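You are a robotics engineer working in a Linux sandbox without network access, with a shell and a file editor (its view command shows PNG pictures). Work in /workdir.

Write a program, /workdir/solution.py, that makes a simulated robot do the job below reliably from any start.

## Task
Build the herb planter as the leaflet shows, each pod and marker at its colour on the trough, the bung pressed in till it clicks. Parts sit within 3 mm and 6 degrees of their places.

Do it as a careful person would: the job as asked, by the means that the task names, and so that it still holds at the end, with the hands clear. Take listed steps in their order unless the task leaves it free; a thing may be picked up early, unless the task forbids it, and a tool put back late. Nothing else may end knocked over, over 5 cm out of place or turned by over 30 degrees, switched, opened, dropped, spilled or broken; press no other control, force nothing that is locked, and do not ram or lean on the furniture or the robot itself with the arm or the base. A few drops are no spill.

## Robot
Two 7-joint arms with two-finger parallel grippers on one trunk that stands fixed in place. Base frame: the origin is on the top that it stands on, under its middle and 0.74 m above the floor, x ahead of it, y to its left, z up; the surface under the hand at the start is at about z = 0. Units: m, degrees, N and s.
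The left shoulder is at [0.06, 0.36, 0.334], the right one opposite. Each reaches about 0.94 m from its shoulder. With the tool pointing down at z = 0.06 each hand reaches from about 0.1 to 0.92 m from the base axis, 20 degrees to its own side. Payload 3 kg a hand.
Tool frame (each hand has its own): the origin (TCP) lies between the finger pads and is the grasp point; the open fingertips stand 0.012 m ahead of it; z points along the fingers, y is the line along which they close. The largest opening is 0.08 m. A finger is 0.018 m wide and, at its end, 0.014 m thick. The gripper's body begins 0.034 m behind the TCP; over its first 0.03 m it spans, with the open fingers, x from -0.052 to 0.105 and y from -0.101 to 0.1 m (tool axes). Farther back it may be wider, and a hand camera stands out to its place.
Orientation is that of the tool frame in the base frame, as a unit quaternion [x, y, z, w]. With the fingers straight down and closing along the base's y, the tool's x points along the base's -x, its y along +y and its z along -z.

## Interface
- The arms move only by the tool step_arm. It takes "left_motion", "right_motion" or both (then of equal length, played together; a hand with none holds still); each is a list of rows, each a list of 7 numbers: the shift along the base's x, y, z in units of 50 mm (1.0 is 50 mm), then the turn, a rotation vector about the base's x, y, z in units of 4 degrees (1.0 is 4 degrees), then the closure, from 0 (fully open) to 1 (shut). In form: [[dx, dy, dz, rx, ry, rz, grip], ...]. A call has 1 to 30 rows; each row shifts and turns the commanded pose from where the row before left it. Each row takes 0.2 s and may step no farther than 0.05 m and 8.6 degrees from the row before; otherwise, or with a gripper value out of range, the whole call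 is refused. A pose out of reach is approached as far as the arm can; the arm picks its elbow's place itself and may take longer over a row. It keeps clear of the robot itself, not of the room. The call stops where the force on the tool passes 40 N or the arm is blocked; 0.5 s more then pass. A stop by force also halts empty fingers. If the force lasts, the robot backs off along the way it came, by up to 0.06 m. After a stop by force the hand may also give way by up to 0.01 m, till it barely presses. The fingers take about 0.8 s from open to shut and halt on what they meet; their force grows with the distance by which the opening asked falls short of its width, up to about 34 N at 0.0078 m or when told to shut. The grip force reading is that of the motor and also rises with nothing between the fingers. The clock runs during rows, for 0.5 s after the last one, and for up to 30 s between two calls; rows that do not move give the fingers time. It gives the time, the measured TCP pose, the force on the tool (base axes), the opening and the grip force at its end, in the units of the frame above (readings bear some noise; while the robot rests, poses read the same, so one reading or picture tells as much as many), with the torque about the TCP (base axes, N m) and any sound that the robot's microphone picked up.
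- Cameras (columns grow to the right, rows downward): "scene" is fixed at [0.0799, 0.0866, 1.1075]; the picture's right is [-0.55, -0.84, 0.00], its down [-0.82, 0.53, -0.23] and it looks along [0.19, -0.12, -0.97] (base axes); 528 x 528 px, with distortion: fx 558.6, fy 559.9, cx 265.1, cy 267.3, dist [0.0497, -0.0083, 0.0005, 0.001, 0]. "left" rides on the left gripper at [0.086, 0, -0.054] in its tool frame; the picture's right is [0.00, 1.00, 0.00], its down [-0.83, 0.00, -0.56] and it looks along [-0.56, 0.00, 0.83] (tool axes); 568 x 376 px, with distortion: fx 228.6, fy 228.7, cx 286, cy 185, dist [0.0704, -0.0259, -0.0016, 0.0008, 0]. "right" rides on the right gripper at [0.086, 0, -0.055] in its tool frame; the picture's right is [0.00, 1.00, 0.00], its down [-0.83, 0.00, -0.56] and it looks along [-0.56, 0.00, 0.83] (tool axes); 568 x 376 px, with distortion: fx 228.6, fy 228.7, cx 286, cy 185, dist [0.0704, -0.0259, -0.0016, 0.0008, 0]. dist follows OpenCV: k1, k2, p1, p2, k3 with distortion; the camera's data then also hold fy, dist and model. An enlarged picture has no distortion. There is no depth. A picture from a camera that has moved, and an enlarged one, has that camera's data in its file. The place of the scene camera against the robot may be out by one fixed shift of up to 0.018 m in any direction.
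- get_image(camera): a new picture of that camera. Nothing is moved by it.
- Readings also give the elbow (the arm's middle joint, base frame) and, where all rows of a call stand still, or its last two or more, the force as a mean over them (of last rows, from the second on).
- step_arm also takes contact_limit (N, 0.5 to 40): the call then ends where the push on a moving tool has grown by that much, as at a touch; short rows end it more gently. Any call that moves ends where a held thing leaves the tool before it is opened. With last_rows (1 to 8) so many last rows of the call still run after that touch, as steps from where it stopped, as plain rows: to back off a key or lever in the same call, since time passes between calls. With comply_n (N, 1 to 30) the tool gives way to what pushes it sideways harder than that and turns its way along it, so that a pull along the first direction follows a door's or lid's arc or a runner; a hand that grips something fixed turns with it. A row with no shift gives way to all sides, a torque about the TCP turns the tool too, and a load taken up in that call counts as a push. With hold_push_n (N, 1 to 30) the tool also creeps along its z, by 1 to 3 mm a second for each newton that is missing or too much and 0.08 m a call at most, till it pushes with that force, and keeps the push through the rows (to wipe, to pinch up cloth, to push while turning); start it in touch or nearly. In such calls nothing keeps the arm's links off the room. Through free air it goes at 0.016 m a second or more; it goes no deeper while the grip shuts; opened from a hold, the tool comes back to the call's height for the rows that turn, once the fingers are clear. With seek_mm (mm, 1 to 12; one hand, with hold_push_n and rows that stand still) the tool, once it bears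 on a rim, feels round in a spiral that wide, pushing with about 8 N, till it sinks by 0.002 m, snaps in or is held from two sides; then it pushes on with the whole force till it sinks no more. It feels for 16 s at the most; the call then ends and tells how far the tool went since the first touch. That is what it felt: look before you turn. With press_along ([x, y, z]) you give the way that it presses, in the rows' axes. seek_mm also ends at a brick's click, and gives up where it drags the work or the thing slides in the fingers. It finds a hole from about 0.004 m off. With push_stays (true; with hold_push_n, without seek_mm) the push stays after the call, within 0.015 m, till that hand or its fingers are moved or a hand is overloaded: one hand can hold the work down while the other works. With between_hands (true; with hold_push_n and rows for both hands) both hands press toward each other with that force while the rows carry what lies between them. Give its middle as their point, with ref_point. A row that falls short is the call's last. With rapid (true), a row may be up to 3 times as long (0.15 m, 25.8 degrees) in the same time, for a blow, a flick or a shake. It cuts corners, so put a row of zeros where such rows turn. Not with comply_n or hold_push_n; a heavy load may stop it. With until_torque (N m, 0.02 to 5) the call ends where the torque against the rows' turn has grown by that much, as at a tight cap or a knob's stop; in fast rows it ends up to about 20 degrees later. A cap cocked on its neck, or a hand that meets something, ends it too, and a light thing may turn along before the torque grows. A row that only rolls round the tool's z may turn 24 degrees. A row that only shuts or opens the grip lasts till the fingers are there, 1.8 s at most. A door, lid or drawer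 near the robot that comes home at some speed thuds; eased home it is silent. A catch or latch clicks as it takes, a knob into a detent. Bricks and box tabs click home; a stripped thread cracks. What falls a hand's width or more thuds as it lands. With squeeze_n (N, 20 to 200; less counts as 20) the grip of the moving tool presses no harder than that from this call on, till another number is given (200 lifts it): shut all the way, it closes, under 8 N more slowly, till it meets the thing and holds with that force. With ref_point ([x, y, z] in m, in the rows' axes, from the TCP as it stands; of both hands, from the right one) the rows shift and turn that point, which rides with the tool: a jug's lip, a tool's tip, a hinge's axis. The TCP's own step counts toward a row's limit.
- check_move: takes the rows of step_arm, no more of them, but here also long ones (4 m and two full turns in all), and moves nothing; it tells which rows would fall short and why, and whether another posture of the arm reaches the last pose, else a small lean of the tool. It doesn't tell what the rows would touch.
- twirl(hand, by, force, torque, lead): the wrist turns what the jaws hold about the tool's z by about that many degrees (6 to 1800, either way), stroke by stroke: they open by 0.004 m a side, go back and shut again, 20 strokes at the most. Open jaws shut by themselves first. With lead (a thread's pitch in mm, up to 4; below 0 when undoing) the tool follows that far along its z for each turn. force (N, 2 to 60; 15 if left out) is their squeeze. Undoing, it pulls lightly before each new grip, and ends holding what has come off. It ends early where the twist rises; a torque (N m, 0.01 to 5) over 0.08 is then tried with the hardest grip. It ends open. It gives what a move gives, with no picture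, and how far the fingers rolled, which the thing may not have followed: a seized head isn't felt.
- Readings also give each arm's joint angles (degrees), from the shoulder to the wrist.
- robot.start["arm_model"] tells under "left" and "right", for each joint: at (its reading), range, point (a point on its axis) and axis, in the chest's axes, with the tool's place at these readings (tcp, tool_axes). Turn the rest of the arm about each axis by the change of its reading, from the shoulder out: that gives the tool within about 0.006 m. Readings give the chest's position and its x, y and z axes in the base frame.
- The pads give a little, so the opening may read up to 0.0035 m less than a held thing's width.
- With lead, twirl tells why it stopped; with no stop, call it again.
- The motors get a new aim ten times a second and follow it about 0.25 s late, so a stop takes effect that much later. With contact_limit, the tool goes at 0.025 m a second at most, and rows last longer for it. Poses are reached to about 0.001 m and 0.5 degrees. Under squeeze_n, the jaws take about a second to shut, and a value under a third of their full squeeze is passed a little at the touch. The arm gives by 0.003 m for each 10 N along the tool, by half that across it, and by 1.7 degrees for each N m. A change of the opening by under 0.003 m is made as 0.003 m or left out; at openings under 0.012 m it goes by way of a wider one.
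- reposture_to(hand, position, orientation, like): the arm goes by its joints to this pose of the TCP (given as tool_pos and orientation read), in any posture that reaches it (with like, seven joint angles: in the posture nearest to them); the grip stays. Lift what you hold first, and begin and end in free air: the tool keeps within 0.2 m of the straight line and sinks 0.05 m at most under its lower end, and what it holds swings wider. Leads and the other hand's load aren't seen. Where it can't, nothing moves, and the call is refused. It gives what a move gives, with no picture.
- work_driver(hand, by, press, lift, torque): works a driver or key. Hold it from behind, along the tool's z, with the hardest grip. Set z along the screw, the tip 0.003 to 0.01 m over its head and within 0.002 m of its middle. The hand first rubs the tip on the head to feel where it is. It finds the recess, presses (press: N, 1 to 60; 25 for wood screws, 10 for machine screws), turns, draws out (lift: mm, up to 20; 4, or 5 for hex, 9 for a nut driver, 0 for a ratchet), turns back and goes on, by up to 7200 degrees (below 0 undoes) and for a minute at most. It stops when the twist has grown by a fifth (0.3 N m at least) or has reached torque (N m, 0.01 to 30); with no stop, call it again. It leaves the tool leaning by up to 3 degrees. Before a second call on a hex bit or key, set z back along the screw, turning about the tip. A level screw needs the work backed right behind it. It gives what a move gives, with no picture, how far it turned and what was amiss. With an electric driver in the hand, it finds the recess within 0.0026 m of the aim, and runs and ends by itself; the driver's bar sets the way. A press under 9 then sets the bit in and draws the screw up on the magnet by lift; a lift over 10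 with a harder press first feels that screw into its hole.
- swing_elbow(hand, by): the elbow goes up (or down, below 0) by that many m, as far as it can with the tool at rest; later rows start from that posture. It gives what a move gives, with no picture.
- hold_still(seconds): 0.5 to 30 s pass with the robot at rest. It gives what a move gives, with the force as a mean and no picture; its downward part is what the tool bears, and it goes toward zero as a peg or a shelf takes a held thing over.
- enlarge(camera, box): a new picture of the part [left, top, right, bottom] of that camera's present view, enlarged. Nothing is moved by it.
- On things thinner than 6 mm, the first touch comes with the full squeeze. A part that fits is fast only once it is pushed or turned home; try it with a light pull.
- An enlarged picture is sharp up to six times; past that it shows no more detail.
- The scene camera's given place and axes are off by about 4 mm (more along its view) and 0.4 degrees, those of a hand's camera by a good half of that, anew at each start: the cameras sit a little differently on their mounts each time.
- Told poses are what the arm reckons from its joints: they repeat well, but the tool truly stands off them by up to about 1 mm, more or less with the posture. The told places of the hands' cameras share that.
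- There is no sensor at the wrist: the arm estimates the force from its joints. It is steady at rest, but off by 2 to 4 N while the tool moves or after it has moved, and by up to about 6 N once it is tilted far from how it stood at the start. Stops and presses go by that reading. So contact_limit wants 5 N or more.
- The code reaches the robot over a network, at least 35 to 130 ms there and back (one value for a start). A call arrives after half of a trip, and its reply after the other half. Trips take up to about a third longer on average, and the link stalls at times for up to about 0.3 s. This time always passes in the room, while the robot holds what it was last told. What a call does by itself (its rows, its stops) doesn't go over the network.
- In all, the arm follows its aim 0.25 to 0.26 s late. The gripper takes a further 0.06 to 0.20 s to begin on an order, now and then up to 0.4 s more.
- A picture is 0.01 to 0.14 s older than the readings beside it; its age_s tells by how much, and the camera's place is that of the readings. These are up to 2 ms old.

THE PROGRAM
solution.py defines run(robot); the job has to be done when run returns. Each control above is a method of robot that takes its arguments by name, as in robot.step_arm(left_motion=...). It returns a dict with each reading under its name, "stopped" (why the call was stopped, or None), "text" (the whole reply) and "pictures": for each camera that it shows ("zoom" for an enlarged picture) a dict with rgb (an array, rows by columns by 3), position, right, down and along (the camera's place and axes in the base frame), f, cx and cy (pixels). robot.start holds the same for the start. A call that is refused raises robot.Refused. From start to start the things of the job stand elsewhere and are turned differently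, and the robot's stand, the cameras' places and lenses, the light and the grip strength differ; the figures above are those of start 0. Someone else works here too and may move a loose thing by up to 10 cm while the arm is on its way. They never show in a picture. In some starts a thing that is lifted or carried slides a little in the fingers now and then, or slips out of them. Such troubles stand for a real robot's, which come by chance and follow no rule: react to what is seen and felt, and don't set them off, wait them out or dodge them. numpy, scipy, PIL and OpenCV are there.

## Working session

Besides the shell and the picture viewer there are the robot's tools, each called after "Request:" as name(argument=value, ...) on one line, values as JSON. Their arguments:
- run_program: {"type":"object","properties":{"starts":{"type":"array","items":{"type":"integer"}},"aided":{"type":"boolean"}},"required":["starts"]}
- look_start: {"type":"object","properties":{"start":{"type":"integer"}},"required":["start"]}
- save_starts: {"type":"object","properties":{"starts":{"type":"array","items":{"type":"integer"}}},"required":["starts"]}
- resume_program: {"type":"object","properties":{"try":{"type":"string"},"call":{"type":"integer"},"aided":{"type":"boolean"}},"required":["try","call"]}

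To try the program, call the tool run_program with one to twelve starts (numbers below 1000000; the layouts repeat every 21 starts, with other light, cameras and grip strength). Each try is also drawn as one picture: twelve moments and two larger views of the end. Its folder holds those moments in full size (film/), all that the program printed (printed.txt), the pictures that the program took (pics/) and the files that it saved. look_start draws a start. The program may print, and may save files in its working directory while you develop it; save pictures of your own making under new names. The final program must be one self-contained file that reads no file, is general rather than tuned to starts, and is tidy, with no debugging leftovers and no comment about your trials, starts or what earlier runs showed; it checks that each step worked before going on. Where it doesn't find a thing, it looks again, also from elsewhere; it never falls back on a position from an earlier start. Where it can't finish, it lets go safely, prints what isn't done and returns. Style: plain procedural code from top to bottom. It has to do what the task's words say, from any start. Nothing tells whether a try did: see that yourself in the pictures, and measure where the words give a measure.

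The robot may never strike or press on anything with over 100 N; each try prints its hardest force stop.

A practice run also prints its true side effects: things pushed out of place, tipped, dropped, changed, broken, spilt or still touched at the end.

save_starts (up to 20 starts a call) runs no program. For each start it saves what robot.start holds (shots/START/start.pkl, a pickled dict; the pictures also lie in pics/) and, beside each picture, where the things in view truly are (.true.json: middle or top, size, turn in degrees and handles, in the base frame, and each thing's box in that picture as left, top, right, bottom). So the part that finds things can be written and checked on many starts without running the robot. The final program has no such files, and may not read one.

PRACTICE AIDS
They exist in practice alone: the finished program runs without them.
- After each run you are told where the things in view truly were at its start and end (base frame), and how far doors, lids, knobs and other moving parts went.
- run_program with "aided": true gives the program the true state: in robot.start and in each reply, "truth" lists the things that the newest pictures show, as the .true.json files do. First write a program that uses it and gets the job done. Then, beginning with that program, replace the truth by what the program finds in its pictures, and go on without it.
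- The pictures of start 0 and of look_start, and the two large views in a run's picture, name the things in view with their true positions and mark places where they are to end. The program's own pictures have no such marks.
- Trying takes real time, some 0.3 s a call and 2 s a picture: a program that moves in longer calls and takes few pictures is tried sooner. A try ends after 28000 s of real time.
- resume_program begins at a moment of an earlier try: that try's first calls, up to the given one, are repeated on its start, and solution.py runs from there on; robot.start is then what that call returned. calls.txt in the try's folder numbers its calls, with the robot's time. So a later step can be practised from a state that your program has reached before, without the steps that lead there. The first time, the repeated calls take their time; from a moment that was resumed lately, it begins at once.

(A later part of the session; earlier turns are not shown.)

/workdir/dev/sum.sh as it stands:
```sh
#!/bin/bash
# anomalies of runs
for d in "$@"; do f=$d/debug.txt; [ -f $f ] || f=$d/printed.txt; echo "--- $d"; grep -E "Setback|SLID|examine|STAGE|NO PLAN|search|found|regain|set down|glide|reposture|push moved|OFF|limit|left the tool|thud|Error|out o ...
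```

View /workdir/dev/v.png

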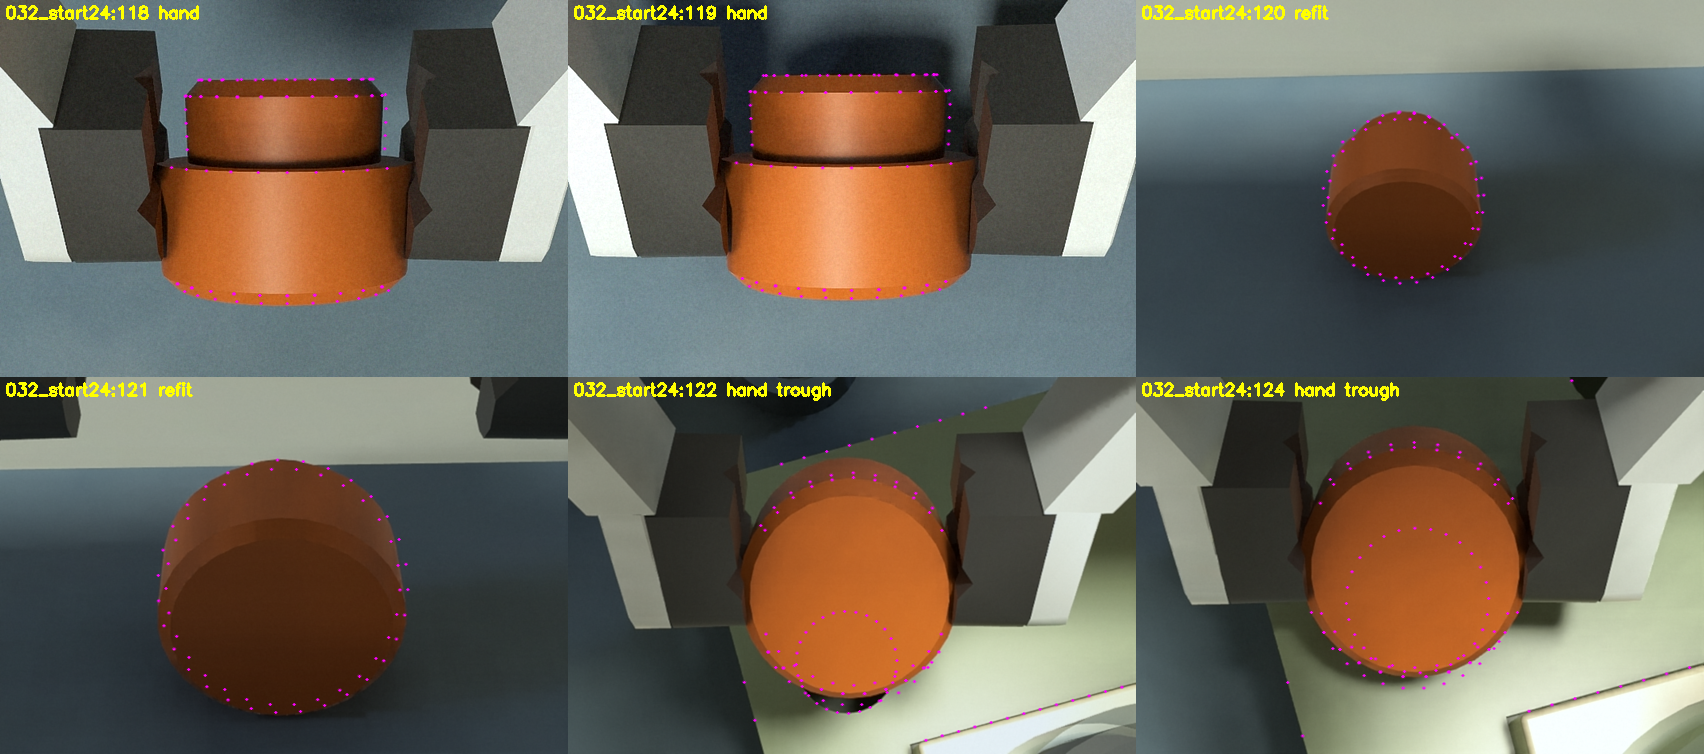

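```bash
cd /workdir; cat src/70_plan.py; grep -h "== bung" runs/0[23]*/debug.txt | grep -v " 0\. *-\?[0-9]*\.\] *(" | cut -c1-120
```

```text
# ---------------------------------------------------------------- choosing how to hold a part

# For each kind: the point between the pads, the width there, how far ahead of the TCP it lies, and a cost.
GRIPS = {
    'plate': [((x, 0, 8), 23.2, 6, 0) for x in (-33, 33)],
    'basket': [((0, 0, 51), 52, 9.5, 0), ((0, 0, 35), 41, 4, 4), ((0, 0, 12), 36.5, 4, 12)],
    'pod': [((0, 0, 57), 34.6, 8.5, 0), ((0, 0, 48), 34.6, 4, 3), ((0, 0, 14), 30, 4, 12)],
    'dome': [((0, 0, 48), 16, 7, 0), ((0, 0, 22), 59, 4, 5)],
    'marker': [((0, 0, 36), 34, 3, 0), ((0, 0, 25), 34, 3, 8)],
    'bung': [((0, 0, 15), 27.5, 6, 0), ((0, 0, 4), 21.2, 8, 10)],
    'tube': [((0, 0, z), 19.6, 3, cost) for z, cost in ((74, 0), (42, 12), (12, 14))],
    'float': [((0, 0, 93), 12.5, 5, 0), ((0, 0, 50), 5, 5, 14), ((0, 0, 11), 13, 5, 12)],
    'post': [((0, 0, z), 14, 4, cost) for z, cost in ((145, 0), (100, 1), (55, 12), (15, 14))],
    'bar': [((x, 0, 6.5), 32, 6, 0) for x in (-120, 120)],
}
SPARE_OPENING = 10.0
STEEPEST = 61.0
EASY, HARD = 12, 36
HEIGHTS = np.array([0, 6, 14, 25, 40, 55, 70, 85, 100, 120, 145, 175, 210.0])


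def turns_of(kind):
    """The turns about its axis after which a part is the same as before."""
    return frame(axes=rot(2, np.arange(0, 360, 15) if is_round(kind) else [0]))


def own_gap(kind, tools, opening):
    """The room between the hand, at some poses in a part's frame, and that part. Fingers go into the plate's holes."""
    return ball_gap(solids_of(kind), tools, PALM_BALLS if kind == 'plate' else np.vstack([PALM_BALLS, finger_balls(opening)]), 3)


@lru_cache(None)
def holds_of(kind):
    """The ways to hold a part: the tool's pose in the part's frame, the width and a cost."""
    holds = []
    tilts = {'plate': [0], 'bar': [0, -10, 10, -20, 20]}.get(kind, np.arange(-180, 180, 7.5))
    for point, width, depth, cost in GRIPS[family(kind)]:
        for spin in [0] if is_round(kind) else [0, 180] if kind == 'bar' else [90, 270]:
            for tilt in tilts:
                for side, ahead in [(side, ahead) for side in (0, -5, 5) for ahead in {depth, (depth + 11) / 2, 11}]:
                    axes = rot(2, spin) @ rot(1, tilt) @ DOWN
                    tool = frame(point - axes @ [side, 0, ahead], axes)
                    blind = kind == 'bar' and point[0] * axes[0, 0] < 0
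                    if not blind and own_gap(kind, tool, width + 7) > 2:
                        holds.append({'tool': tool, 'width': width, 'leeway': max(0, 6 - ahead),
                                      'cost': cost + abs(side) / 2.5 + (ahead - depth) / 2})
    return holds


def tight_holds(part):
    """For a round part that stands too near to something for the usual holds: the roomiest of many random ones."""
    kind, solids, chance = part['kind'], solids_around(part), np.random.default_rng(3)
    point, width, depth, _ = GRIPS[family(kind)][0]
    low, high = np.array([-360, -14, -180, -6, depth]), np.array([360, 14, 180, 6, 12])
    trials = chance.uniform(low, high, (40000, 5))
    for scatter in (1, 0.6, 0.4, 0.2):
        spin, roll, tilt, side, ahead = trials.T[..., None]
        axes = (rot(2, spin) @ rot(0, roll) @ rot(1, tilt) @ DOWN)[:, 0]
        holds = frame(point - side * axes[:, :, 0] - ahead * axes[:, :, 2], axes)
        usable = lean_cost(part['pose'] @ holds) < np.inf
        trials, holds, tools = trials[usable], holds[usable], part['pose'] @ holds[usable]
        room = np.min([ball_gap(solids, tools, PALM_BALLS, 10) - 2.4, ball_gap(BODY, tools, HULL_BALLS) - 26,
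                       3 * ball_gap(solids, tools, finger_balls(width + SPARE_OPENING), 4) - 2,
                       3 * own_gap(kind, holds, width + 8) - 2], 0)
        costs = np.abs(trials[:, 1]) / 5 + np.maximum(0, 6 - room)
        best = np.argsort(costs)[:300]
        trials = np.clip(trials[best] + scatter * chance.normal(0, [6, 3, 5, 2, 1], (15, len(best), 5)), low, high).reshape(-1, 5)
    return [{'tool': holds[k], 'width': width, 'leeway': 0, 'cost': costs[k]} for k in best if room[k] > 0]


def lean_cost(tools):
    """Low for a hand that points down and closes level; infinite where it leans too far."""
    lean, slope = angle(tools[..., :3, 2], -UP), np.abs(90 - angle(tools[..., :3, 1], UP))
    return np.where((lean < STEEPEST) & (slope < 27), lean / 10 + (lean / 35) ** 2 + slope / 4, np.inf)


def approaches(part, poses, hold, opening, costs, watch):
    """The free ways of the hand down to a part in one of these poses, with the points to watch in view. Each is a
    cost, the part's pose, and the tool's poses at the part and above it."""
    kind, solids = part['kind'], solids_around(part)
    balls = np.vstack([PALM_BALLS, finger_balls(opening)])
    wanted = np.where(balls[:, 2] < -33, 12, np.where(balls[:, 2] > 5, 1.5, 4.5))
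    loaded = np.vstack([balls, load_balls(kind, inverse(hold['tool']))])
    costs = costs + lean_cost(poses @ hold['tool'])
    poses, costs = poses[costs < np.inf], costs[costs < np.inf]
    free = ball_gap(solids, poses @ hold['tool'], balls, 3) > 0.4 if len(poses) else []
    found = []
    for pose, cost in zip(poses[free], costs[free]):
        tool = pose @ hold['tool']
        path = np.array([shifted(tool, height * unit(UP - tool[2, 1] * tool[:3, 1])) for height in HEIGHTS])
        gaps = distance(solids, carry(path, loaded[:, :3]), 45) - loaded[:, 3]
        above = (gaps.min(1) > 17) & ((carry(path, loaded[:, :3])[..., 2] - loaded[:, 3]).min(1) > 94)
        above &= own_gap(kind, inverse(pose) @ path, opening) >= 3
        above &= HEIGHTS >= 40
        top = above.argmax()
        gaps = gaps[:top + 1, :len(balls)].min(0)
        if not above.any() or (gaps < wanted / 5).any() or own_gap(kind, inverse(pose) @ path, opening).min() < 0.2:
            continue
        unseen = np.mean([hidden(solids, eye, carry(pose, watch)) for eye in (path[[3, top]] @ MOUNT['left'])[:, :3, 3]])
        found.append((cost + 10 * np.maximum(0, 1 - gaps / wanted).max() ** 2 + 16 * unseen ** 2, pose, tool, path[top]))
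    return found


def stance(hand, part, ways, near):
    """Of some ways down to a part, the one that an arm takes best from a posture; None if it can take none."""
    ways = [(cost + np.sum(miss_cost(hand, np.array([tool, top]))), pose, tool, top) for cost, pose, tool, top in ways]
    options = [(way, postures(hand, way[3], np.arange(-197.0, 108, 6))) for way in ways]
    options = [(way, joints) for way, found in options for joints in found[joint_room(found) > 6]]
    if not options:
        return None
    joints = np.array([joints for _, joints in options])
    costs = [way[0] for way, _ in options] + posture_cost(hand, joints) + np.abs(joints - near).max(1) / 70
    order = np.argsort(costs)[:150]
    solids, best = solids_around(part), None
    for k in order[arm_gap(hand, joints[order], solids, REST) > 13][:16]:
        if best and costs[k] >= best['cost']:
            break
        _, pose, tool, top = options[k][0]
        track = follow(hand, joints[k], [shifted(top, (tool - top)[:3, 3] * share) for share in (1 / 3, 2 / 3, 1)])
        if track is not None and arm_gap(hand, track, solids, REST).min() > 10:
            cost = costs[k] + max(0, posture_cost(hand, track[-1]) - posture_cost(hand, joints[k]))
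            cost += max(0, 35 - self_gap(hand, track, REST).min()) / 5
            if best is None or cost < best['cost']:
                best = {'cost': cost, 'pose': pose, 'tool': tool, 'top': top, 'joints': joints[k]}
    return best


def ways_to_take(part, hold):
    poses = part['pose'] @ turns_of(part['kind'])
    return approaches(part, poses, hold, hold['width'] + SPARE_OPENING, np.zeros(len(poses)), surface_of(part['kind'])[::37])


def ways_to_put(part, hold, goal):
    """Where the fingers would be in the way at its seat, a part may be let go short of it."""
    opening, ways = hold['width'] + SPARE_OPENING, []
    for short in [short for short in (0, 2.5, 6, 12) if short == 0 or (goal['step'] and short < depth_of(part['kind']) / 3)]:
        found = approaches(part, shifted(goal['poses'], short * UP), hold, opening, goal['costs'] + 1.5 * short, goal['watch'])
        ways += found
        if len(found) > len(goal['poses']) // 3:
            break
    return ways


def cheapest(plans):
    return min(filter(None, plans), key=lambda plan: plan['cost'], default=None)


def plan_move(part, goal, holds=None):
    """The best hand, hold and stance for taking a part so that it can be put at its goal; None if there is none."""
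    starts = part['pose'] @ turns_of(part['kind'])
    holds = holds_of(part['kind']) if holds is None else holds
    bounds = [hold['cost'] + lean_cost(starts @ hold['tool']).min()
              + np.min(goal['costs'] + lean_cost(goal['poses'] @ hold['tool']), initial=np.inf) for hold in holds]
    plans = []
    for k in np.argsort(bounds):
        if bounds[k] == np.inf or len(plans) > 5 or (plans and bounds[k] + 7 > min(plan['cost'] for plan in plans)):
            break
        takes = ways_to_take(part, holds[k])
        puts = takes and ways_to_put(part, holds[k], goal)
        for hand in HANDS if puts else []:
            take = stance(hand, part, takes, joints_of(hand))
            put = take and stance(hand, part, puts, take['joints'])
            if put:
                plans.append(dict(take, part=part, hand=hand, hold=holds[k], goal=goal, cost=holds[k]['cost'] + take['cost'] + put['cost']))
    return cheapest(plans)


def seat_goal(part, step):
    """A part's seat on the trough as a goal. Flat parts keep the way they face, where they can, unless the seat is
    only a spare one."""
    kind, around = part['kind'], np.radians(np.arange(0, 360, 30))
    watch = np.stack([14 * np.cos(around), 14 * np.sin(around), np.full(12, depth_of(kind) + 2)], 1)
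    any_way = is_round(kind) or step['spare']
    poses = seat_pose(step) @ frame(axes=rot(2, np.arange(0, 360, 15 if any_way else 180)))
    costs = 6.0 * (poses[:, :3, 0] @ part['pose'][:3, 0] < -0.5) * (not any_way) + EASY * step['spare']
    return {'step': step, 'poses': poses, 'costs': costs, 'watch': watch}


def free_spots(part, count):
    """Places on the mat or the table, well away from other things, where a part can be set down."""
    spots = [(u, v, MAT_TOP) for u in range(-360, 341, 20) for v in range(-100, 121, 20)]
    spots = carry(now['mat'], spots + [(u, v, 0) for u in range(-200, 321, 20) for v in (-185, -205)])
    room = distance(BODY + now['fixtures'][1:] + things_around(part), spots + 15 * UP, 110)
    merit = room - np.linalg.norm(spots - part['pose'][:3, 3], axis=1) / 12 - np.maximum(0, 260 - spots[:, 0]) / 5
    merit[room < span_of(part['kind']) / 2 + 15] = -np.inf
    chosen = []
    while len(chosen) < count and merit.max() > -np.inf:
        chosen.append(spots[merit.argmax()])
        merit[np.linalg.norm(spots - chosen[-1], axis=1) < 70] = -np.inf
    return chosen


@lru_cache(None)
def handy_holds(kind, tilt):
    """A few holds by which a part that rests at a tilt, far from other things, can be taken and turned toward upright."""
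    slant = tilt - min(tilt / 2, 45)
    holds = sorted(holds_of(kind), key=lambda hold: abs(angle(hold['tool'][:3, 2], -UP) - slant) / 3 + hold['cost'])
    alone = {'kind': kind, 'pose': resting(kind, tilt, 0, [500, 1000, 0])}
    return list(islice((hold for hold in holds if ways_to_take(alone, hold)), 4))


def handiness(part, tilt, yaw, spot):
    """The cost of taking a part again after it has been left on a spot."""
    before, part['pose'] = part['pose'], resting(part['kind'], tilt, yaw, spot)
    ways = [way for hold in handy_holds(part['kind'], tilt) for way in ways_to_take(part, hold)]
    stances = [stance(hand, part, ways, FOLDED) for hand in HANDS]
    part['pose'] = before
    return min([chosen['cost'] for chosen in stances if chosen] + [60]) + tilt / 8


def spot_goal(part, tilt):
    """Free spots as a goal, with a part resting there at a tilt or, if it is squat, so near it that it settles."""
    kind, poses, costs = part['kind'], [], []
    offs = [0] if span_of(kind) > 70 else [0, -10, 10, 24] if tilt else [0, 10]
    yaws, options = range(0, 360, 30), []
    for spot in free_spots(part, 4):
        alike = is_round(kind) and tilt % 180 == 0 and handiness(part, tilt, 0, spot)
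        options += [(alike or handiness(part, tilt, yaw, spot), yaw, spot) for yaw in yaws]
    for cost, yaw, spot in sorted(options, key=lambda option: option[0])[:24]:
        for off in offs:
            for spin in (90, 270) if is_round(kind) and tilt + off else (0,):
                poses.append(resting(kind, tilt + off, yaw, spot) @ frame(axes=rot(2, spin)))
                costs.append(cost + abs(off) / 4)
    return {'step': None, 'poses': np.reshape(poses, (-1, 4, 4)), 'costs': np.array(costs), 'watch': middle_of(kind)[None]}


def resting_goals(part, tilt):
    """Where a part can be left for a while at a tilt. A marker stands only in a hole; those of the posts are free."""
    if family(part['kind']) == 'marker' and not tilt:
        return [seat_goal(part, {'kind': part['kind'], 'place': place, 'spare': True}) for place in POST_PLACES]
    return [spot_goal(part, tilt)]


def plan_to_spot(part):
    """A move after which a part lies better: nearer to upright, or in a roomier place. The more often it has been
    shifted, the less another move is worth that leaves its tilt as it is."""
    kind, tilt_now = part['kind'], tilt_of(part['pose'])
    goals = [(tilt, goal) for tilt in RESTS[family(kind)] if tilt < tilt_now + 12 for goal in resting_goals(part, tilt)]
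    plans = [(tilt, plan_move(part, goal)) for tilt, goal in goals]
    if is_round(kind) and not any(plan for _, plan in plans):
        plans = [(tilt, plan_move(part, goal, tight_holds(part))) for tilt, goal in goals[-1:]]
    plans = [(tilt, dict(plan, cost=plan['cost'] + 15 * part['shifts'] * (tilt > tilt_now - 12))) for tilt, plan in plans if plan]
    return min(plans, key=lambda entry: entry[1]['cost'] + entry[0] / 4)[1] if plans else None


def plan_to_clear(part, step):
    """A move that takes away the loose neighbour which keeps the hands from a part."""
    loose = [other for other in now['parts'] if other is not part and other['pose'] is not None and other['seat'] is None]
    for other in sorted(loose, key=lambda other: np.linalg.norm((other['pose'] - part['pose'])[:2, 3]))[:4]:
        pose, other['pose'] = other['pose'], None
        helps = plan_move(part, seat_goal(part, step)) or plan_to_spot(part)
        other['pose'] = pose
        plan = helps and plan_to_spot(other)
        if plan:
            return plan
    return None


def plan_step(step, parts):
    """The next move for a step: of one of these parts to its seat, or, where that is hard, one that prepares for it."""
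    parts, best = sorted(parts, key=lambda part: -part['pose'][0, 3]), None
    for part in parts:
        if best is None or best['cost'] > EASY:
            best = cheapest([best, plan_move(part, seat_goal(part, step))])
    if best is None or best['cost'] > HARD:
        best = cheapest([best] + [plan_to_spot(part) for part in parts])
    return best or cheapest(plan_to_clear(part, step) for part in parts)
[ 728 135] == bung: left cost 14 lean 7 yaw 2 at [ 255. -286.   13.   14.  -88.]  (1s)
[ 764 141] == bung: left cost 16 lean 14 yaw 4 at [ 255. -286.   13.   14.  -86.]  (1s)
[ 941 171] == bung: left cost 17 lean 8 yaw -0 at [ 255. -286.   14.   15.  -90.]  (1s)
[ 619 115] == bung: right cost 65 lean 30 yaw 90 at [ 168. -166.   21.  180.   45.] STAGE (17s)
[ 680 119] == bung: left cost 26 lean 29 yaw 90 at [ 311. -349.   20.   66.  180.]  (1s)
[ 767 129] == bung: left cost 70 lean 27 yaw 74 at [ 117. -250.   20.  180. -147.] STAGE (67s)
[ 808 130] == bung: right cost 75 lean 60 yaw -108 at [ 117. -250.   20.  180.  177.] STAGE (36s)
[ 896 135] == bung: right cost 21 lean 36 yaw -120 at [ 343. -367.   18.   66.  150.]  (1s)
[ 918 137] == bung: right cost 25 lean 37 yaw -121 at [ 344. -364.   21.   82.  149.]  (1s)
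[ 811 125] == bung: left cost 45 lean 11 yaw 59 at [ 165. -255.   10.    0.   67.] STAGE (12s)
[ 669 129] == bung: left cost 36 lean 0 yaw 6 at [ 191. -213.   14.   90.  -84.] STAGE (15s)
[ 729 133] == bung: right cost 21 lean 36 yaw 150 at [ 320. -337.   20.   66.   60.]  (1s)
[ 649 119] == bung: left cost 59 lean 14 yaw 5 at [ 201. -284.    9.   64.  -90.] STAGE (16s)
[ 683 120] == bung: left cost 48 lean 26 yaw 16 at [ 203. -285.    8.   60.  -92.]  (31s)
```

```bash
cd /workdir; export OMP_NUM_THREADS=1 OPENBLAS_NUM_THREADS=1; grep -l "== bung.* 64\. *-90" runs/0[23]*/debug.txt; for d in runs/032_start25 runs/032_start29 runs/032_start38 $(dirname $(grep -l "== bung.* 64\. *-90" runs/0[23]*/debug.txt)); do echo $d; grep -o "bung [0-9.]*\( t[0-9]*\)\?" $d/debug.txt | head -1; sed -n '/== bung/,/== tube/p' $d/debug.txt | grep "==\|refit\|in hand\|Setb\|push" | cut -c1-150; done; grep -h -o "| bung [0-9.]* t[0-9]*" runs/0[123]*/debug.txt runs/0[12]*/printed.txt 2>/dev/null
```

```text
runs/032_start38/debug.txt
runs/032_start25
bung 0.47 t179
[ 767 129] == bung: left cost 70 lean 27 yaw 74 at [ 117. -250.   20.  180. -147.] STAGE (67s)
[ 804 130]    refit 0.43 (was 0.47) [ 0.33  0.67 -0.27] tilt 180.0 free 0.43/179.4
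Setback: the left hand was held up on its way down.
[ 808 130] == bung: right cost 75 lean 60 yaw -108 at [ 117. -250.   20.  180.  177.] STAGE (36s)
[ 855 131]    refit 0.46 (was 0.47) [ 0.03 -0.28  2.59] tilt 178.8 free 0.46/178.8
[ 860 132]    refit 0.50 (was 0.47) [ 0.03  0.09 -0.8 ] tilt 180.0 free 0.50/178.7
[ 882 133]    in hand 0.45 bottom [-0.23 -0.02  0.04] top [-0.22 -0.04  0.05] turn [0.03 0.03 0.05] 
[ 888 134]    in hand 0.38 bottom [ 0.26 -0.05 -0.12] top [ 0.15 -0.04 -0.32] turn [-0.   -0.65 -0.02] 
[ 889 135]    in hand 0.40 bottom [-0.  0. -0.] top [-0.  0. -0.] turn [-0.  0. -0.] 
[ 896 135] == bung: right cost 21 lean 36 yaw -120 at [ 343. -367.   18.   66.  150.]  (1s)
[ 906 136]    refit 0.23 (was 0.47) [1.7  3.93 2.07] tilt 75.6 free 0.23/76.2
[ 913 137]    refit 0.30 (was 0.47) [-0.66 -1.07  1.17] tilt 81.9 free 0.27/77.9
Setback: the bung has to be taken another way.
[ 918 137] == bung: right cost 25 lean 37 yaw -121 at [ 344. -364.   21.   82.  149.]  (1s)
[ 923 138]    refit 0.32 (was 0.47) [-0.15 -0.69  0.65] tilt 85.8 free 0.31/85.7
[ 929 139]    refit 0.34 (was 0.47) [-0.01  0.11  0.01] tilt 85.8 free 0.34/85.7
[ 948 141]    in hand 0.34 bottom [ 0.2  -0.27 -0.75] top [ 0.24 -0.26 -0.8 ] turn [ 0.04 -0.16 -0.01] 
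[ 952 143]    in hand 0.38 bottom [ 0.35 -0.17 -0.14] top [ 0.25 -0.16 -0.04] turn [ 0.02  0.42 -0.01] 
[ 958 143]    push moved [ 0.   0.  -0.3] F [-0.6 -1.6  8.7]
[ 980 143]    push moved [ 0.3  0.5 -3.6] F [-0.5  1.1  0.6]
[ 981 143] == tube: right cost 21 lean 15 yaw -23 at [215. 276.   9.   0. -23.]  (5s)
runs/032_start29
bung 0.45 t89
[ 669 129] == bung: left cost 36 lean 0 yaw 6 at [ 191. -213.   14.   90.  -84.] STAGE (15s)
[ 696 130]    refit 0.55 (was 0.45) [ 1.07 -0.17  0.23] tilt 89.8 free 0.55/89.5
[ 701 131]    refit 0.55 (was 0.45) [ 0.   -0.03  0.14] tilt 89.8 free 0.55/89.5
[ 715 132]    in hand 0.47 bottom [ 0.17  0.37 -0.31] top [ 0.17  0.38 -0.42] turn [-0.04 -0.33 -0.01] 
[ 721 133]    in hand 0.46 bottom [-0.05  0.    0.04] top [-0.05 -0.01  0.02] turn [ 0.   -0.07  0.03] 
[ 729 133] == bung: right cost 21 lean 36 yaw 150 at [ 320. -337.   20.   66.   60.]  (1s)
[ 740 134]    refit 0.43 (was 0.45) [-0.69 -1.72 -0.78] tilt 60.3 free 0.43/61.0
[ 745 135]    refit 0.40 (was 0.45) [0.01 0.01 0.11] tilt 60.5 free 0.40/60.6
[ 765 137]    in hand 0.53 bottom [ 0.05 -0.7  -0.45] top [-0.19 -0.71 -0.31] turn [-0.01  0.76  0.05] 
[ 769 139]    in hand 0.51 bottom [ 0.06 -0.03 -0.07] top [ 0.06 -0.02 -0.07] turn [ 0.03 -0.01 -0.01] 
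[ 775 139]    push moved [0. 0. 0.] F [-2.3 -4.2 10.7]
[ 787 139]    push moved [ 0.2  0.7 -2.7] F [ 0.  -0.4 -0.2]
[ 808 139]    push moved [-0.1  0.  -4.9] F [-2.4  0.3  3.3]
[ 809 139] == tube: right cost 16 lean 8 yaw -28 at [241. 309.  11.   0. 107.]  (2s)
runs/032_start38
bung 0.47 t63
[ 649 119] == bung: left cost 59 lean 14 yaw 5 at [ 201. -284.    9.   64.  -90.] STAGE (16s)
[ 683 120]    refit 0.49 (was 0.47) [ 1.85 -0.89 -0.61] tilt 59.6 free 0.49/61.2
Setback: the bung has to be taken another way.
[ 683 120] == bung: left cost 48 lean 26 yaw 16 at [ 203. -285.    8.   60.  -92.]  (31s)
[ 717 121]    refit 0.41 (was 0.47) [0.13 0.45 0.19] tilt 61.3 free 0.41/61.3
[ 723 122]    refit 0.47 (was 0.47) [-0.07 -0.23 -0.49] tilt 60.0 free 0.47/60.5
[ 737 124]    in hand 0.40 bottom [ 0.58 -0.39 -0.07] top [ 0.42 -0.34  0.14] turn [ 0.15  0.75 -0.08] 
[ 742 126]    in hand 0.38 bottom [-0.63 -0.13  0.36] top [-0.55 -0.19  0.26] turn [-0.08 -0.37  0.17] 
[ 748 126]    push moved [-0.3 -0.2 -1.3] F [-1.4 -1.4 10. ]
[ 779 126]    push moved [-0.2  0.7 -4.9] F [-1.2 -1.   0.9]
[ 780 126] == tube: right cost 18 lean 15 yaw -99 at [274. 209.   9.   0. 156.]  (3s)
runs/032_start38
bung 0.47 t63
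[ 649 119] == bung: left cost 59 lean 14 yaw 5 at [ 201. -284.    9.   64.  -90.] STAGE (16s)
[ 683 120]    refit 0.49 (was 0.47) [ 1.85 -0.89 -0.61] tilt 59.6 free 0.49/61.2
Setback: the bung has to be taken another way.
[ 683 120] == bung: left cost 48 lean 26 yaw 16 at [ 203. -285.    8.   60.  -92.]  (31s)
[ 717 121]    refit 0.41 (was 0.47) [0.13 0.45 0.19] tilt 61.3 free 0.41/61.3
[ 723 122]    refit 0.47 (was 0.47) [-0.07 -0.23 -0.49] tilt 60.0 free 0.47/60.5
[ 737 124]    in hand 0.40 bottom [ 0.58 -0.39 -0.07] top [ 0.42 -0.34  0.14] turn [ 0.15  0.75 -0.08] 
[ 742 126]    in hand 0.38 bottom [-0.63 -0.13  0.36] top [-0.55 -0.19  0.26] turn [-0.08 -0.37  0.17] 
[ 748 126]    push moved [-0.3 -0.2 -1.3] F [-1.4 -1.4 10. ]
[ 779 126]    push moved [-0.2  0.7 -4.9] F [-1.2 -1.   0.9]
[ 780 126] == tube: right cost 18 lean 15 yaw -99 at [274. 209.   9.   0. 156.]  (3s)
| bung 0.50 t179
| bung 0.47 t179
| bung 0.45 t89
| bung 0.47 t63
| bung 0.70 t179
| bung 0.75 t179
| bung 0.61 t87
```

```bash
cd /workdir; export OMP_NUM_THREADS=1 OPENBLAS_NUM_THREADS=1; grep -n -B12 -A8 "passed its limit" runs/032_start22/debug.txt | cut -c1-170; cat dev/s7.py
```

```text
56-[ 281  51]    sink left 0.3 F [-0.1  0.8  4.9] off [-0.14  0.11] at [65.94  7.96 35.33] open 50.4
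57-[ 284  52]    trough 0.78 [ 0.14 -0.01 -0.16  0.03]
58-[ 284  52]    confirm 0.52 [-0.27 -0.59  0.26 -0.23  0.1   0.  ] 
59-[ 284  52] == green pod: left cost 4 lean 0 yaw 173 at [367.  99.   9.   0. -52.]  (1s)
60-[ 290  53]    refit 0.67 (was 0.51) [0.25 0.21 1.75] tilt 0.0 free 0.67/0.1
61-[ 295  54]    refit 0.75 (was 0.51) [ 0.19 -0.17 -0.51] tilt 0.0 free 0.75/0.1
62-[ 303  54]    held 33.9 [ 0.03  0.41 -0.39  0.36  0.   -0.03]
63-[ 306  56]    in hand 0.89 bottom [-0.96 -0.37 -0.14] top [-0.68  0.05 -0.14] turn [ 0.38 -0.25  0.  ] 
64-[ 306  56]    trough 0.93 [0.02 0.14 0.16 0.01]
65-[ 309  58]    in hand 0.89 bottom [0.07 0.   0.01] top [-0.01  0.04  0.01] turn [ 0.03  0.08 -0.  ] 
66-[ 309  58]    trough 0.82 [-0.31  0.27 -0.12  0.02]
67-[ 317  58]    sink left -0.2 F [-0.8 -0.3  5.1] off [0.16 0.18] at [-66.17   8.33  38.76] open 33.8
68:[ 318  58]      stopped: stopped in row 1 (left hand): the force on the tool passed its limit at 40 N (the readings are from after the stop) 
69-[ 319  59]    trough 0.74 [ 0.05  0.37 -0.25  0.01]
70-[ 319  59]    confirm 0.92 [ 0.19  1.17  0.93 -0.16 -0.22  0.  ] 
71-[ 319  59] == purple pod: left cost 6 lean 0 yaw -170 at [472. 150.   9.   0.  40.]  (1s)
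72-[ 324  60]    refit 0.72 (was 0.53) [ 0.16 -0.14  1.77] tilt 0.1 free 0.72/0.3
73-[ 329  61]    refit 0.79 (was 0.53) [ 0.13  0.17 -0.56] tilt 0.1 free 0.79/0.3
74-[ 337  61]    held 33.4 [ 0.09  0.13 -0.12  0.11  0.02  0.22]
75-[ 340  63]    in hand 0.87 bottom [-0.96 -0.04  1.99] top [-0.57  0.12  1.99] turn [ 0.15 -0.35  0.  ] 
76-[ 340  63]    trough 0.88 [ 0.   -0.39  0.1  -0.01]
exec(open('/workdir/dev/lib.py').read())
L=load_run(sys.argv[1]); E=L['events']
i=[k for k,e in enumerate(E) if 'passed its limit' in e[1]][0]
for e in E[i-2:i+2]:
    print('\n'.join(l[:230] for l in e[1].splitlines() if not l.startswith(('right','chest')) and 'elbow' not in l and 'allow' not in l)); print('--')
```

```bash
cd /workdir; W=230 dev/sum.sh runs/032_start3[238] runs/032_start41; grep -h "would meet" runs/03*/debug.txt | cut -c1-250
```

```text
--- runs/032_start32
[ 193  37] == basket: left cost 39 lean 27 yaw 3 at [ 208. -359.    7.   25.  -87.] STAGE (13s)
[ 650 106]    reposture False [ -24.  -27.   52.  156. -150.  -22.    1.] [ 36.  20.  39. 130. -56.  41. -64.]
[ 652 106]    reposture False [ -24.  -27.   52.  156. -150.  -22.    1.] [  13.   -3.   38.  144. -102.   10.  -33.]
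[ 669 112]    push moved [  1.1  -0.1 -15.4] F [-0.3 -1.7 11.2]
[ 720 119]    push moved [0.1 0.  0. ] F [-1.8  6.5  9.7]
[ 729 119]    push moved [ 0.3  0.3 -2.3] F [ 0.1  1.6 -1.4]
[ 750 119]    push moved [-0.3  0.4 -4.7] F [-1.5  2.4 -1.5]
--- runs/032_start33
[ 212  37]    reposture False [ 64.  46.  17.  76.  -6.  57. -71.] [ 58.  20.   4. 125.  -2.  36.  19.]
[ 214  37]    reposture False [ 64.  46.  17.  76.  -6.  57. -71.] [ 61.  33.  11. 100.  -4.  46. -26.]
[ 216  37]    reposture False [ 64.  46.  17.  76.  -6.  57. -71.] [ 62.  40.  15.  88.  -6.  52. -48.]
[ 217  37]    reposture False [ 64.  46.  17.  76.  -6.  57. -71.] [ 61.  43.  18.  82.  -8.  55. -59.]
[ 218  37]    reposture False [ 64.  46.  17.  76.  -6.  57. -71.] [ 61.  45.  20.  79.  -9.  56. -64.]
[ 220  37]    glide [ 216.01 -371.34  170.2 ]
Setback: the basket is not where it was.
[ 230  39] search basket [ 215.57 -370.68   11.15]
[ 259  43]   examine basket [ 251. -439.   11.    0. -139.] 0.66 -> (array([ 251., -441.,   11.,    0.,   39.]), '0.52')
[ 259  43]   found (array([ 250.95, -440.78,   10.93,    0.03,   38.63]), '0.52')
[ 406  66] == yellow pod: right cost 51 lean 39 yaw 171 at [142. 122.  13.  84. -90.] STAGE (40s)
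[ 693 108]    push moved [ -0.2  -0.2 -11.2] F [-0.8  0.2  0.2]
[ 769 118]    reposture False [ 27.  -4.  37. 140. -84.   7. -32.] [ -17.  -27.   73.  160. -145.  -24. -156.]
[ 772 118]    reposture False [ 27.  -4.  37. 140. -84.   7. -32.] [   6.  -15.   54.  150. -111.   -8.  -98.]
[ 772 118]    reposture False [ 16.  -9.  45. 145. -98.  -0. -65.] [   6.  -15.   54.  150. -111.   -8.  -98.]
[ 805 125]    reposture False [  66.   38.   13.   95.  -11.   48. -107.] [ 70.  20.   2. 119. -24.  39.  91.]
[ 808 125]    reposture False [  66.   38.   13.   95.  -11.   48. -107.] [ 67.  29.   9. 107. -18.  44.  -8.]
[ 810 125]    reposture False [  66.   38.   13.   95.  -11.   48. -107.] [ 65.  34.  13. 101. -16.  46. -56.]
[ 812 125]    reposture False [  66.   38.   13.   95.  -11.   48. -107.] [ 67.  35.  12.  98. -12.  47. -82.]
[ 813 125]    reposture False [  66.   38.   13.   95.  -11.   48. -107.] [ 64.  37.  15.  97. -14.  48. -93.]
[ 814 125]    reposture False [  66.   38.   13.   95.  -11.   48. -107.] [ 63.  38.  16.  96. -14.  48. -99.]
[ 815 125]    glide [ 207.9  -307.44  133.64]
[ 843 131]    push moved [0.1 0.  0. ] F [-4.2  4.3 10.3]
[ 864 131]    push moved [ 0.   0.3 -4.8] F [-2.3  4.1 10.4]
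[ 899 133]    reposture False [  -9.  -49.   23.  143. -107.  -22.  -66.] [  36.   20.   38.  127.  -26.   24. -165.]
[ 902 133]    reposture False [  -9.  -49.   23.  143. -107.  -22.  -66.] [  13.  -14.   30.  135.  -65.    1. -117.]
--- runs/032_start38
Setback: the plate is not where it was.
[  92  18] search plate [ 243.69 -145.41    9.03]
[ 122  24]   examine plate [ 251. -211.    9.    0.   89.] 0.86 -> (array([ 249., -211.,   10.,    0.,   89.]), '0.76')
[ 122  24]   found (array([ 249.44, -210.54,    9.7 ,    0.03,   88.74]), '0.76')
[ 630 114]    reposture False [ -31.  -25.   60.  158. -147.  -18.    1.] [ 59.  16.  13. 130. -46.  36. -69.]
[ 633 114]    reposture False [ -31.  -25.   60.  158. -147.  -18.    1.] [ 15.  -4.  35. 144. -97.   9. -34.]
[ 649 119] == bung: left cost 59 lean 14 yaw 5 at [ 201. -284.    9.   64.  -90.] STAGE (16s)
Setback: the bung has to be taken another way.
[ 748 126]    push moved [-0.3 -0.2 -1.3] F [-1.4 -1.4 10. ]
[ 779 126]    push moved [-0.2  0.7 -4.9] F [-1.2 -1.   0.9]
--- runs/032_start41
[ 108  22]    push moved [ 0.  -0.1 -0.3] F [-2.9  2.1  9.5]
[ 113  22]    push moved [ 0.2 -0.3 -5.5] F [-1.  -0.2 -0.6]
[ 603 108]    reposture False [ -38.  -26.   70.  154. -142.  -20.    1.] [ 21.  -3.  32. 139. -94.  10. -34.]
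[ 607 110]    in hand 0.22 bottom [-3.74 -0.06 10.18] top [-3.53 -0.09 10.27] turn [-0.04 -0.29 -0.01] SLID
[ 686 119]    push moved [-0.1  0.1 -5.5] F [-0.2  0.6 -1.6]
[ 674 114]      stopped: None {'right hand out of reach, approached as far as the arm can': "row 4 (row 4: the arm would meet the robot's body; short by 0.004 m and 0.0 degrees)"}
[ 806 130]      stopped: None {'left hand out of reach, approached as far as the arm can': "row 8 (row 8: the arm would meet the robot's body; short by 0.005 m and 0.0 degrees)"}
[ 226  41]      stopped: None {'left hand out of reach, approached as far as the arm can': "row 3 (row 3: the arm would meet the robot's body; short by 0.004 m and 0.0 degrees)"}
[ 248  43]      stopped: None {'left hand out of reach, approached as far as the arm can': "row 3 (row 3: the arm would meet the robot's body; short by 0.004 m and 0.0 degrees)"}
[ 221  38]      stopped: None {'right hand out of reach, approached as far as the arm can': "row 8 (row 8: the arm would meet the robot's body; short by 0.005 m and 0.0 degrees)"}
[ 265  38]      stopped: None {'left hand out of reach, approached as far as the arm can': 'row 4 (row 4: the arm would meet the other arm; short by 0.019 m and 3.0 degrees)'}
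```

```bash
cd /workdir; export OMP_NUM_THREADS=1 OPENBLAS_NUM_THREADS=1; python3 dev/s7.py 032_start22; cat src/32_clear.py; sed -n '/== marker\|== green marker/,+22p' runs/032_start41/debug.txt | head -0; grep -B8 -A10 "SLID" runs/032_start41/debug.txt | cut -c1-160
```

```text
t: 309.6
left_tool_pos: [0.3683, -0.0424, 0.1608]
left_orientation: [0.242, 0.97, 0.002, -0.002]
left_contact_force: [0.3, 0.1, 1.5]
left_mean force: [0.31, 0.11, 1.71]
left_moment: [-0.08, -0.02, 0.05]
left_opening: 0.0338
left_gripper_force: 16.6
left_joint angles: [40.1, 9.1, 12.2, 135.7, -3.2, 35.7, 26.8]
--
t: 317.4
left_tool_pos: [0.3687, -0.0415, 0.1046]
left_orientation: [0.242, 0.97, 0.001, -0.001]
left_contact_force: [-0.8, -0.3, 5.1]
left_moment: [-0.16, -0.01, 0.03]
left_opening: 0.0338
left_gripper_force: 16.1
left_joint angles: [40.8, 16.7, 10.9, 135.9, -6.6, 28.1, 29.1]
--
t: 318.2
left_tool_pos: [0.3686, -0.0414, 0.1046]
left_orientation: [0.242, 0.97, 0.001, -0.001]
left_contact_force: [0.1, -0.9, 2.3]
left_mean force: [-1.34, 0.41, 7.13]
left_moment: [-0.05, 0.08, -0.02]
left_opening: 0.0431
left_gripper_force: 0.1
left_joint angles: [40.8, 16.7, 10.9, 136.0, -6.6, 28.1, 29.1]
stops so far: 1, the hardest at 40 N
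stopped in row 1 (left hand): the force on the tool passed its limit at 40 N (the readings are from after the stop); the commanded pose is now the measured one
--
t: 319.8
left_tool_pos: [0.3686, -0.0414, 0.1347]
left_orientation: [0.242, 0.97, 0.001, -0.001]
left_contact_force: [-0.1, -0.6, 0.2]
left_moment: [0.03, -0.15, 0.03]
left_opening: 0.0436
left_gripper_force: 0.2
left_joint angles: [40.1, 12.5, 11.9, 136.1, -4.8, 32.0, 27.9]
stops so far: 1, the hardest at 40 N
--
# ---------------------------------------------------------------- keeping clear

# Balls (x, y, z, radius) that fill the links, in the frames of link_frames.
LINK_BALLS = [
    [(0, 0, -190, 62), (0, 0, -130, 62), (0, -35, -65, 62), (0, -65, 0, 64), (0, 0, 0, 64), (0, 65, 0, 64)],
    [(0, 35, 65, 62), (0, 0, 125, 62), (0, 0, 185, 62), (20, 0, 240, 62), (55, 35, 285, 58), (82, 55, 316, 60)],
    [(0, -55, 0, 60), (-40, -35, 40, 58), (-82, 0, 100, 60), (-82, 0, 160, 60)],
    [(0, 45, -180, 48), (0, 80, -130, 35), (0, 88, -80, 38), (0, 82, 0, 52), (0, 30, 0, 54)],
    [(0, 0, 0, 52), (-44, 0, 0, 48), (-88, 0, -35, 48), (-88, 0, 10, 48), (-88, 0, 55, 46)],
    [(0, 0, -135, 46), (0, -65, -125, 26), (0, 60, -112, 14), (0, 88, -105, 16)],
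]
BALL_LINK = np.concatenate([[link] * len(balls) for link, balls in enumerate(LINK_BALLS)])
BALL_RADII = np.concatenate(LINK_BALLS)[:, 3]
PALM_BALLS = np.array(
    [(x, y, -42, 8) for x in (-12, 0, 12) for y in np.linspace(-92, 92, 19)]
    + [(0, y, z, 21) for z in (-60, -82) for y in np.linspace(-81, 81, 11)]
    + [(x, y, -50, 6) for x in (-47, -36) for y in (-11, 0, 11)]
    + [(-41, y, z, 14) for y in (-5, 5) for z in (-62, -76)]
    + [(92, -8, -66, 20), (92, 8, -66, 20), (35, 0, -90, 9), (50, 0, -84, 9), (65, 0, -78, 9)], float)
FINGER_BALLS = np.array(
    [(x, y, 9, 3) for x in (-4, 0, 4) for y in (3, 7, 11.5)]
    + [(x, y, z, 3) for x in (-6.5, 0, 6.5) for y in (3, 11.5) for z in (6, 0, -5)]
    + [(x, y, z, 4) for x in (-7, 0, 7) for y, z in ((15, -12), (21, -20), (22, -28))]
    + [(x, y, z, 4) for x in (-7, 7) for y, z in ((12, -13), (17, -24))], float)
HULL_BALLS = np.array([(0, y, z, 25) for z in (-57, -84) for y in np.linspace(-78, 78, 5)]
                      + [(92, 0, -66, 26), (-41, 0, -62, 18)] + [(0, y, z, 11) for y in (-22, 22) for z in (2, -22)], float)


def finger_balls(opening):
    one = FINGER_BALLS + [0, opening / 2, 0, 0]
    return np.vstack([one, one * [1, -1, 1, 1]])


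def ball_gap(solids, poses, balls, cap=40):
    """For each pose, the room between the balls that ride on it and the solids."""
    gaps = distance(solids, carry(poses, balls[:, :3]), cap + balls[:, 3].max()) - balls[:, 3]
    return np.minimum(gaps.min(-1), cap)


def arm_balls(hand, joints):
    frames = link_frames(hand, joints)
    centres = [carry(at, np.array(balls, float)[:, :3]) for at, balls in zip(frames, LINK_BALLS)]
    return np.concatenate(centres, -2), frames[-1]


def pair_gap(centres, radii, others, other_radii):
    apart = np.linalg.norm(centres[..., :, None, :] - others[..., None, :, :], axis=-1)
    return (apart - radii[:, None] - other_radii).min((-1, -2))


def self_gap(hand, joints, other_joints, load=None):
    """For each posture, the room between the arm and the rest of the robot, less what the robot insists on."""
    centres, tools = arm_balls(hand, joints)
    others, other_tool = arm_balls(OTHER[hand], other_joints)
    others = np.vstack([others, carry(other_tool, HULL_BALLS[:, :3])])
    other_radii = np.concatenate([BALL_RADII, HULL_BALLS[:, 3] + 25])
    hull = HULL_BALLS if load is None else np.vstack([HULL_BALLS, load[::max(1, len(load) // 24)]])
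    ends = np.concatenate([centres[:, BALL_LINK > 2], carry(tools, hull[:, :3])], 1)
    end_radii = np.concatenate([BALL_RADII[BALL_LINK > 2], hull[:, 3]])
    middle = (BALL_LINK == 1) | (BALL_LINK == 2)
    trunk = np.arange(len(BALL_LINK)) < 8
    return np.min([(distance(BODY, ends, 140) - end_radii).min(-1) - 4, pair_gap(ends, end_radii, others, other_radii),
                   pair_gap(centres[:, middle], BALL_RADII[middle], others, other_radii) - 15,
                   pair_gap(ends, end_radii, centres[:, trunk], BALL_RADII[trunk])], 0) - 12


def arm_gap(hand, joints, solids, other_joints, load=None):
    """For each posture, the room between the arm's links and some solids or the rest of the robot."""
    moving = BALL_LINK > 0
    gap = (distance(solids, arm_balls(hand, joints)[0][:, moving], 110) - BALL_RADII[moving]).min(-1)
    return np.minimum(gap, self_gap(hand, joints, other_joints, load))


def posture_cost(hand, joints):
    """Low for a natural posture: elbow up, wrist not flipped, joints away from their ends."""
    elbow = link_frames(hand, joints)[2][..., 2, 3]
    room = np.minimum(joints - JOINT_LOW, JOINT_HIGH - joints)
    return ((np.maximum(0, 20 - room) ** 2).sum(-1) / 40 + np.maximum(0, 640 - elbow) / 30
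            + np.abs(joints[..., [0, 2, 4]]).sum(-1) / 60 + np.maximum(0, 22 - joints[..., 3] + 30) / 3)


def joint_line(start, end):
    count = int(np.abs(end - start).sum() / 2.5) + 2
    return start + np.linspace(0, 1, count)[:, None] * (end - start)


def line_is_free(hand, start, end, scene, margin):
    """Whether the arm, with its hand and load, passes from one posture to another with this margin."""
    joints = joint_line(start, end)
    tools = tool_at(hand, joints)
    if ball_gap(scene['solids'], tools, scene['balls']).min() < margin:
        return False
    return arm_gap(hand, joints[::2], scene['solids'], scene['other'], scene['load']).min() >= margin


def joint_route(hand, start, end, scene):
    """Postures to pass through from start to end, or None."""
    ends = np.array([start, end])
    room = min(ball_gap(scene['solids'], tool_at(hand, ends), scene['balls']).min(),
               arm_gap(hand, ends, scene['solids'], scene['other'], scene['load']).min())
    margin = min(14, room - 3)
    if line_is_free(hand, start, end, scene, margin):
        return [end]
    tools = tool_at(hand, ends)
    for rise in (30, 70, 120, 180):
        height = tools[:, 2, 3].max() + rise
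        tracks = [follow(hand, q, [shifted(tool, UP * (height - tool[2, 3]) * k / 4) for k in range(1, 5)])
                  for q, tool in zip(ends, tools)]
        stops = [track[-1] for track in tracks if track is not None]
        for middle in [[stop] for stop in stops] + [stops]:
            route = [start] + middle + [end]
            if all(line_is_free(hand, a, b, scene, margin) for a, b in zip(route, route[1:])):
                return route[1:]
    folded = [np.concatenate([q[:1], FOLDED[1:6], q[6:]]) for q in ends]
    for middle in ([(folded[0] + folded[1]) / 2], folded[:1], folded[1:], folded):
        route = [start] + middle + [end]
        if all(line_is_free(hand, a, b, scene, margin) for a, b in zip(route, route[1:])):
            return route[1:]
    chance = np.random.default_rng(0)
    trees = [[[start]], [[end]]]
    for attempt in range(300):
        tree, far_tree = trees[attempt % 2], trees[1 - attempt % 2]
        aim = start + chance.random() * (end - start) + chance.normal(0, 15 + attempt / 6, 7)
        aim = np.clip(aim, JOINT_LOW + 8, JOINT_HIGH - 8)
        branch = min(tree, key=lambda path: np.abs(path[-1] - aim).sum())
        if tool_at(hand, aim)[2, 3] > 700 or not line_is_free(hand, branch[-1], aim, scene, margin):
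            continue
        tree.append(branch + [aim])
        for path in sorted(far_tree, key=lambda path: np.abs(path[-1] - aim).sum())[:3]:
            if line_is_free(hand, aim, path[-1], scene, margin):
                route = tree[-1] + path[::-1]
                return (route if attempt % 2 == 0 else route[::-1])[1:]
    return None
[ 567 105]    sink left 1.1 F [-0.3 -0.3 -1.3] off [-0.15 -0.4 ] at [  0.45 -39.08  57.06] open 33.4
[ 570 106]    trough 0.56 [ 0.11  0.01 -0.16  0.1 ]
[ 570 106]    confirm 0.75 [-0.05 -0.07  0.57 -0.08  0.03 -0.  ] 
[ 570 106] == yellow marker: right cost 26 lean 23 yaw -1 at [256. 178.  11.   0. -91.]  (1s)
[ 587 107]    refit 0.58 (was 0.67) [-1.62 -0.17 -0.92] tilt 0.1 free 0.56/0.6
[ 592 108]    refit 0.67 (was 0.67) [-0.02 -0.08  0.03] tilt 0.1 free 0.67/0.7
[ 600 108]    held 33.9 [ 0.01 -1.24 -0.21  0.11 -0.01 -0.06]
[ 603 108]    reposture False [ -38.  -26.   70.  154. -142.  -20.    1.] [ 21.  -3.  32. 139. -94.  10. -34.]
[ 607 110]    in hand 0.22 bottom [-3.74 -0.06 10.18] top [-3.53 -0.09 10.27] turn [-0.04 -0.29 -0.01] SLID
[ 607 110]    trough 0.76 [-0.6  -0.85  0.48  0.  ]
[ 611 112]    in hand 0.71 bottom [-0.02 -0.03  0.13] top [-0.18  0.03  0.07] turn [0.04 0.21 0.09] 
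[ 611 112]    trough 0.72 [-0.09  0.    0.46  0.05]
[ 617 112]    sink left 0.1 F [-0.7 -1.   4.6] off [ 0.77 -0.4 ] at [ 66.51 -38.16  56.13] open 33.4
[ 621 113]    trough 0.68 [-0.22  0.11  0.07 -0.06]
[ 621 113]    confirm 0.79 [ 0.18  0.1  -0.58  0.21  0.01 -0.08] 
[ 621 113] == bung: left cost 11 lean 0 yaw 167 at [ 229. -241.   10.    0.   92.]  (1s)
[ 641 114]    refit 0.51 (was 0.63) [-0.62 -0.67  1.43] tilt 0.0 free 0.50/0.3
[ 646 115]    refit 0.52 (was 0.63) [ 0.6  -0.09 -1.67] tilt 0.0 free 0.52/0.4
[ 654 115]    held 26.6 [ 0.41 -0.04 -0.19 -0.12 -0.03 -0.07]
```

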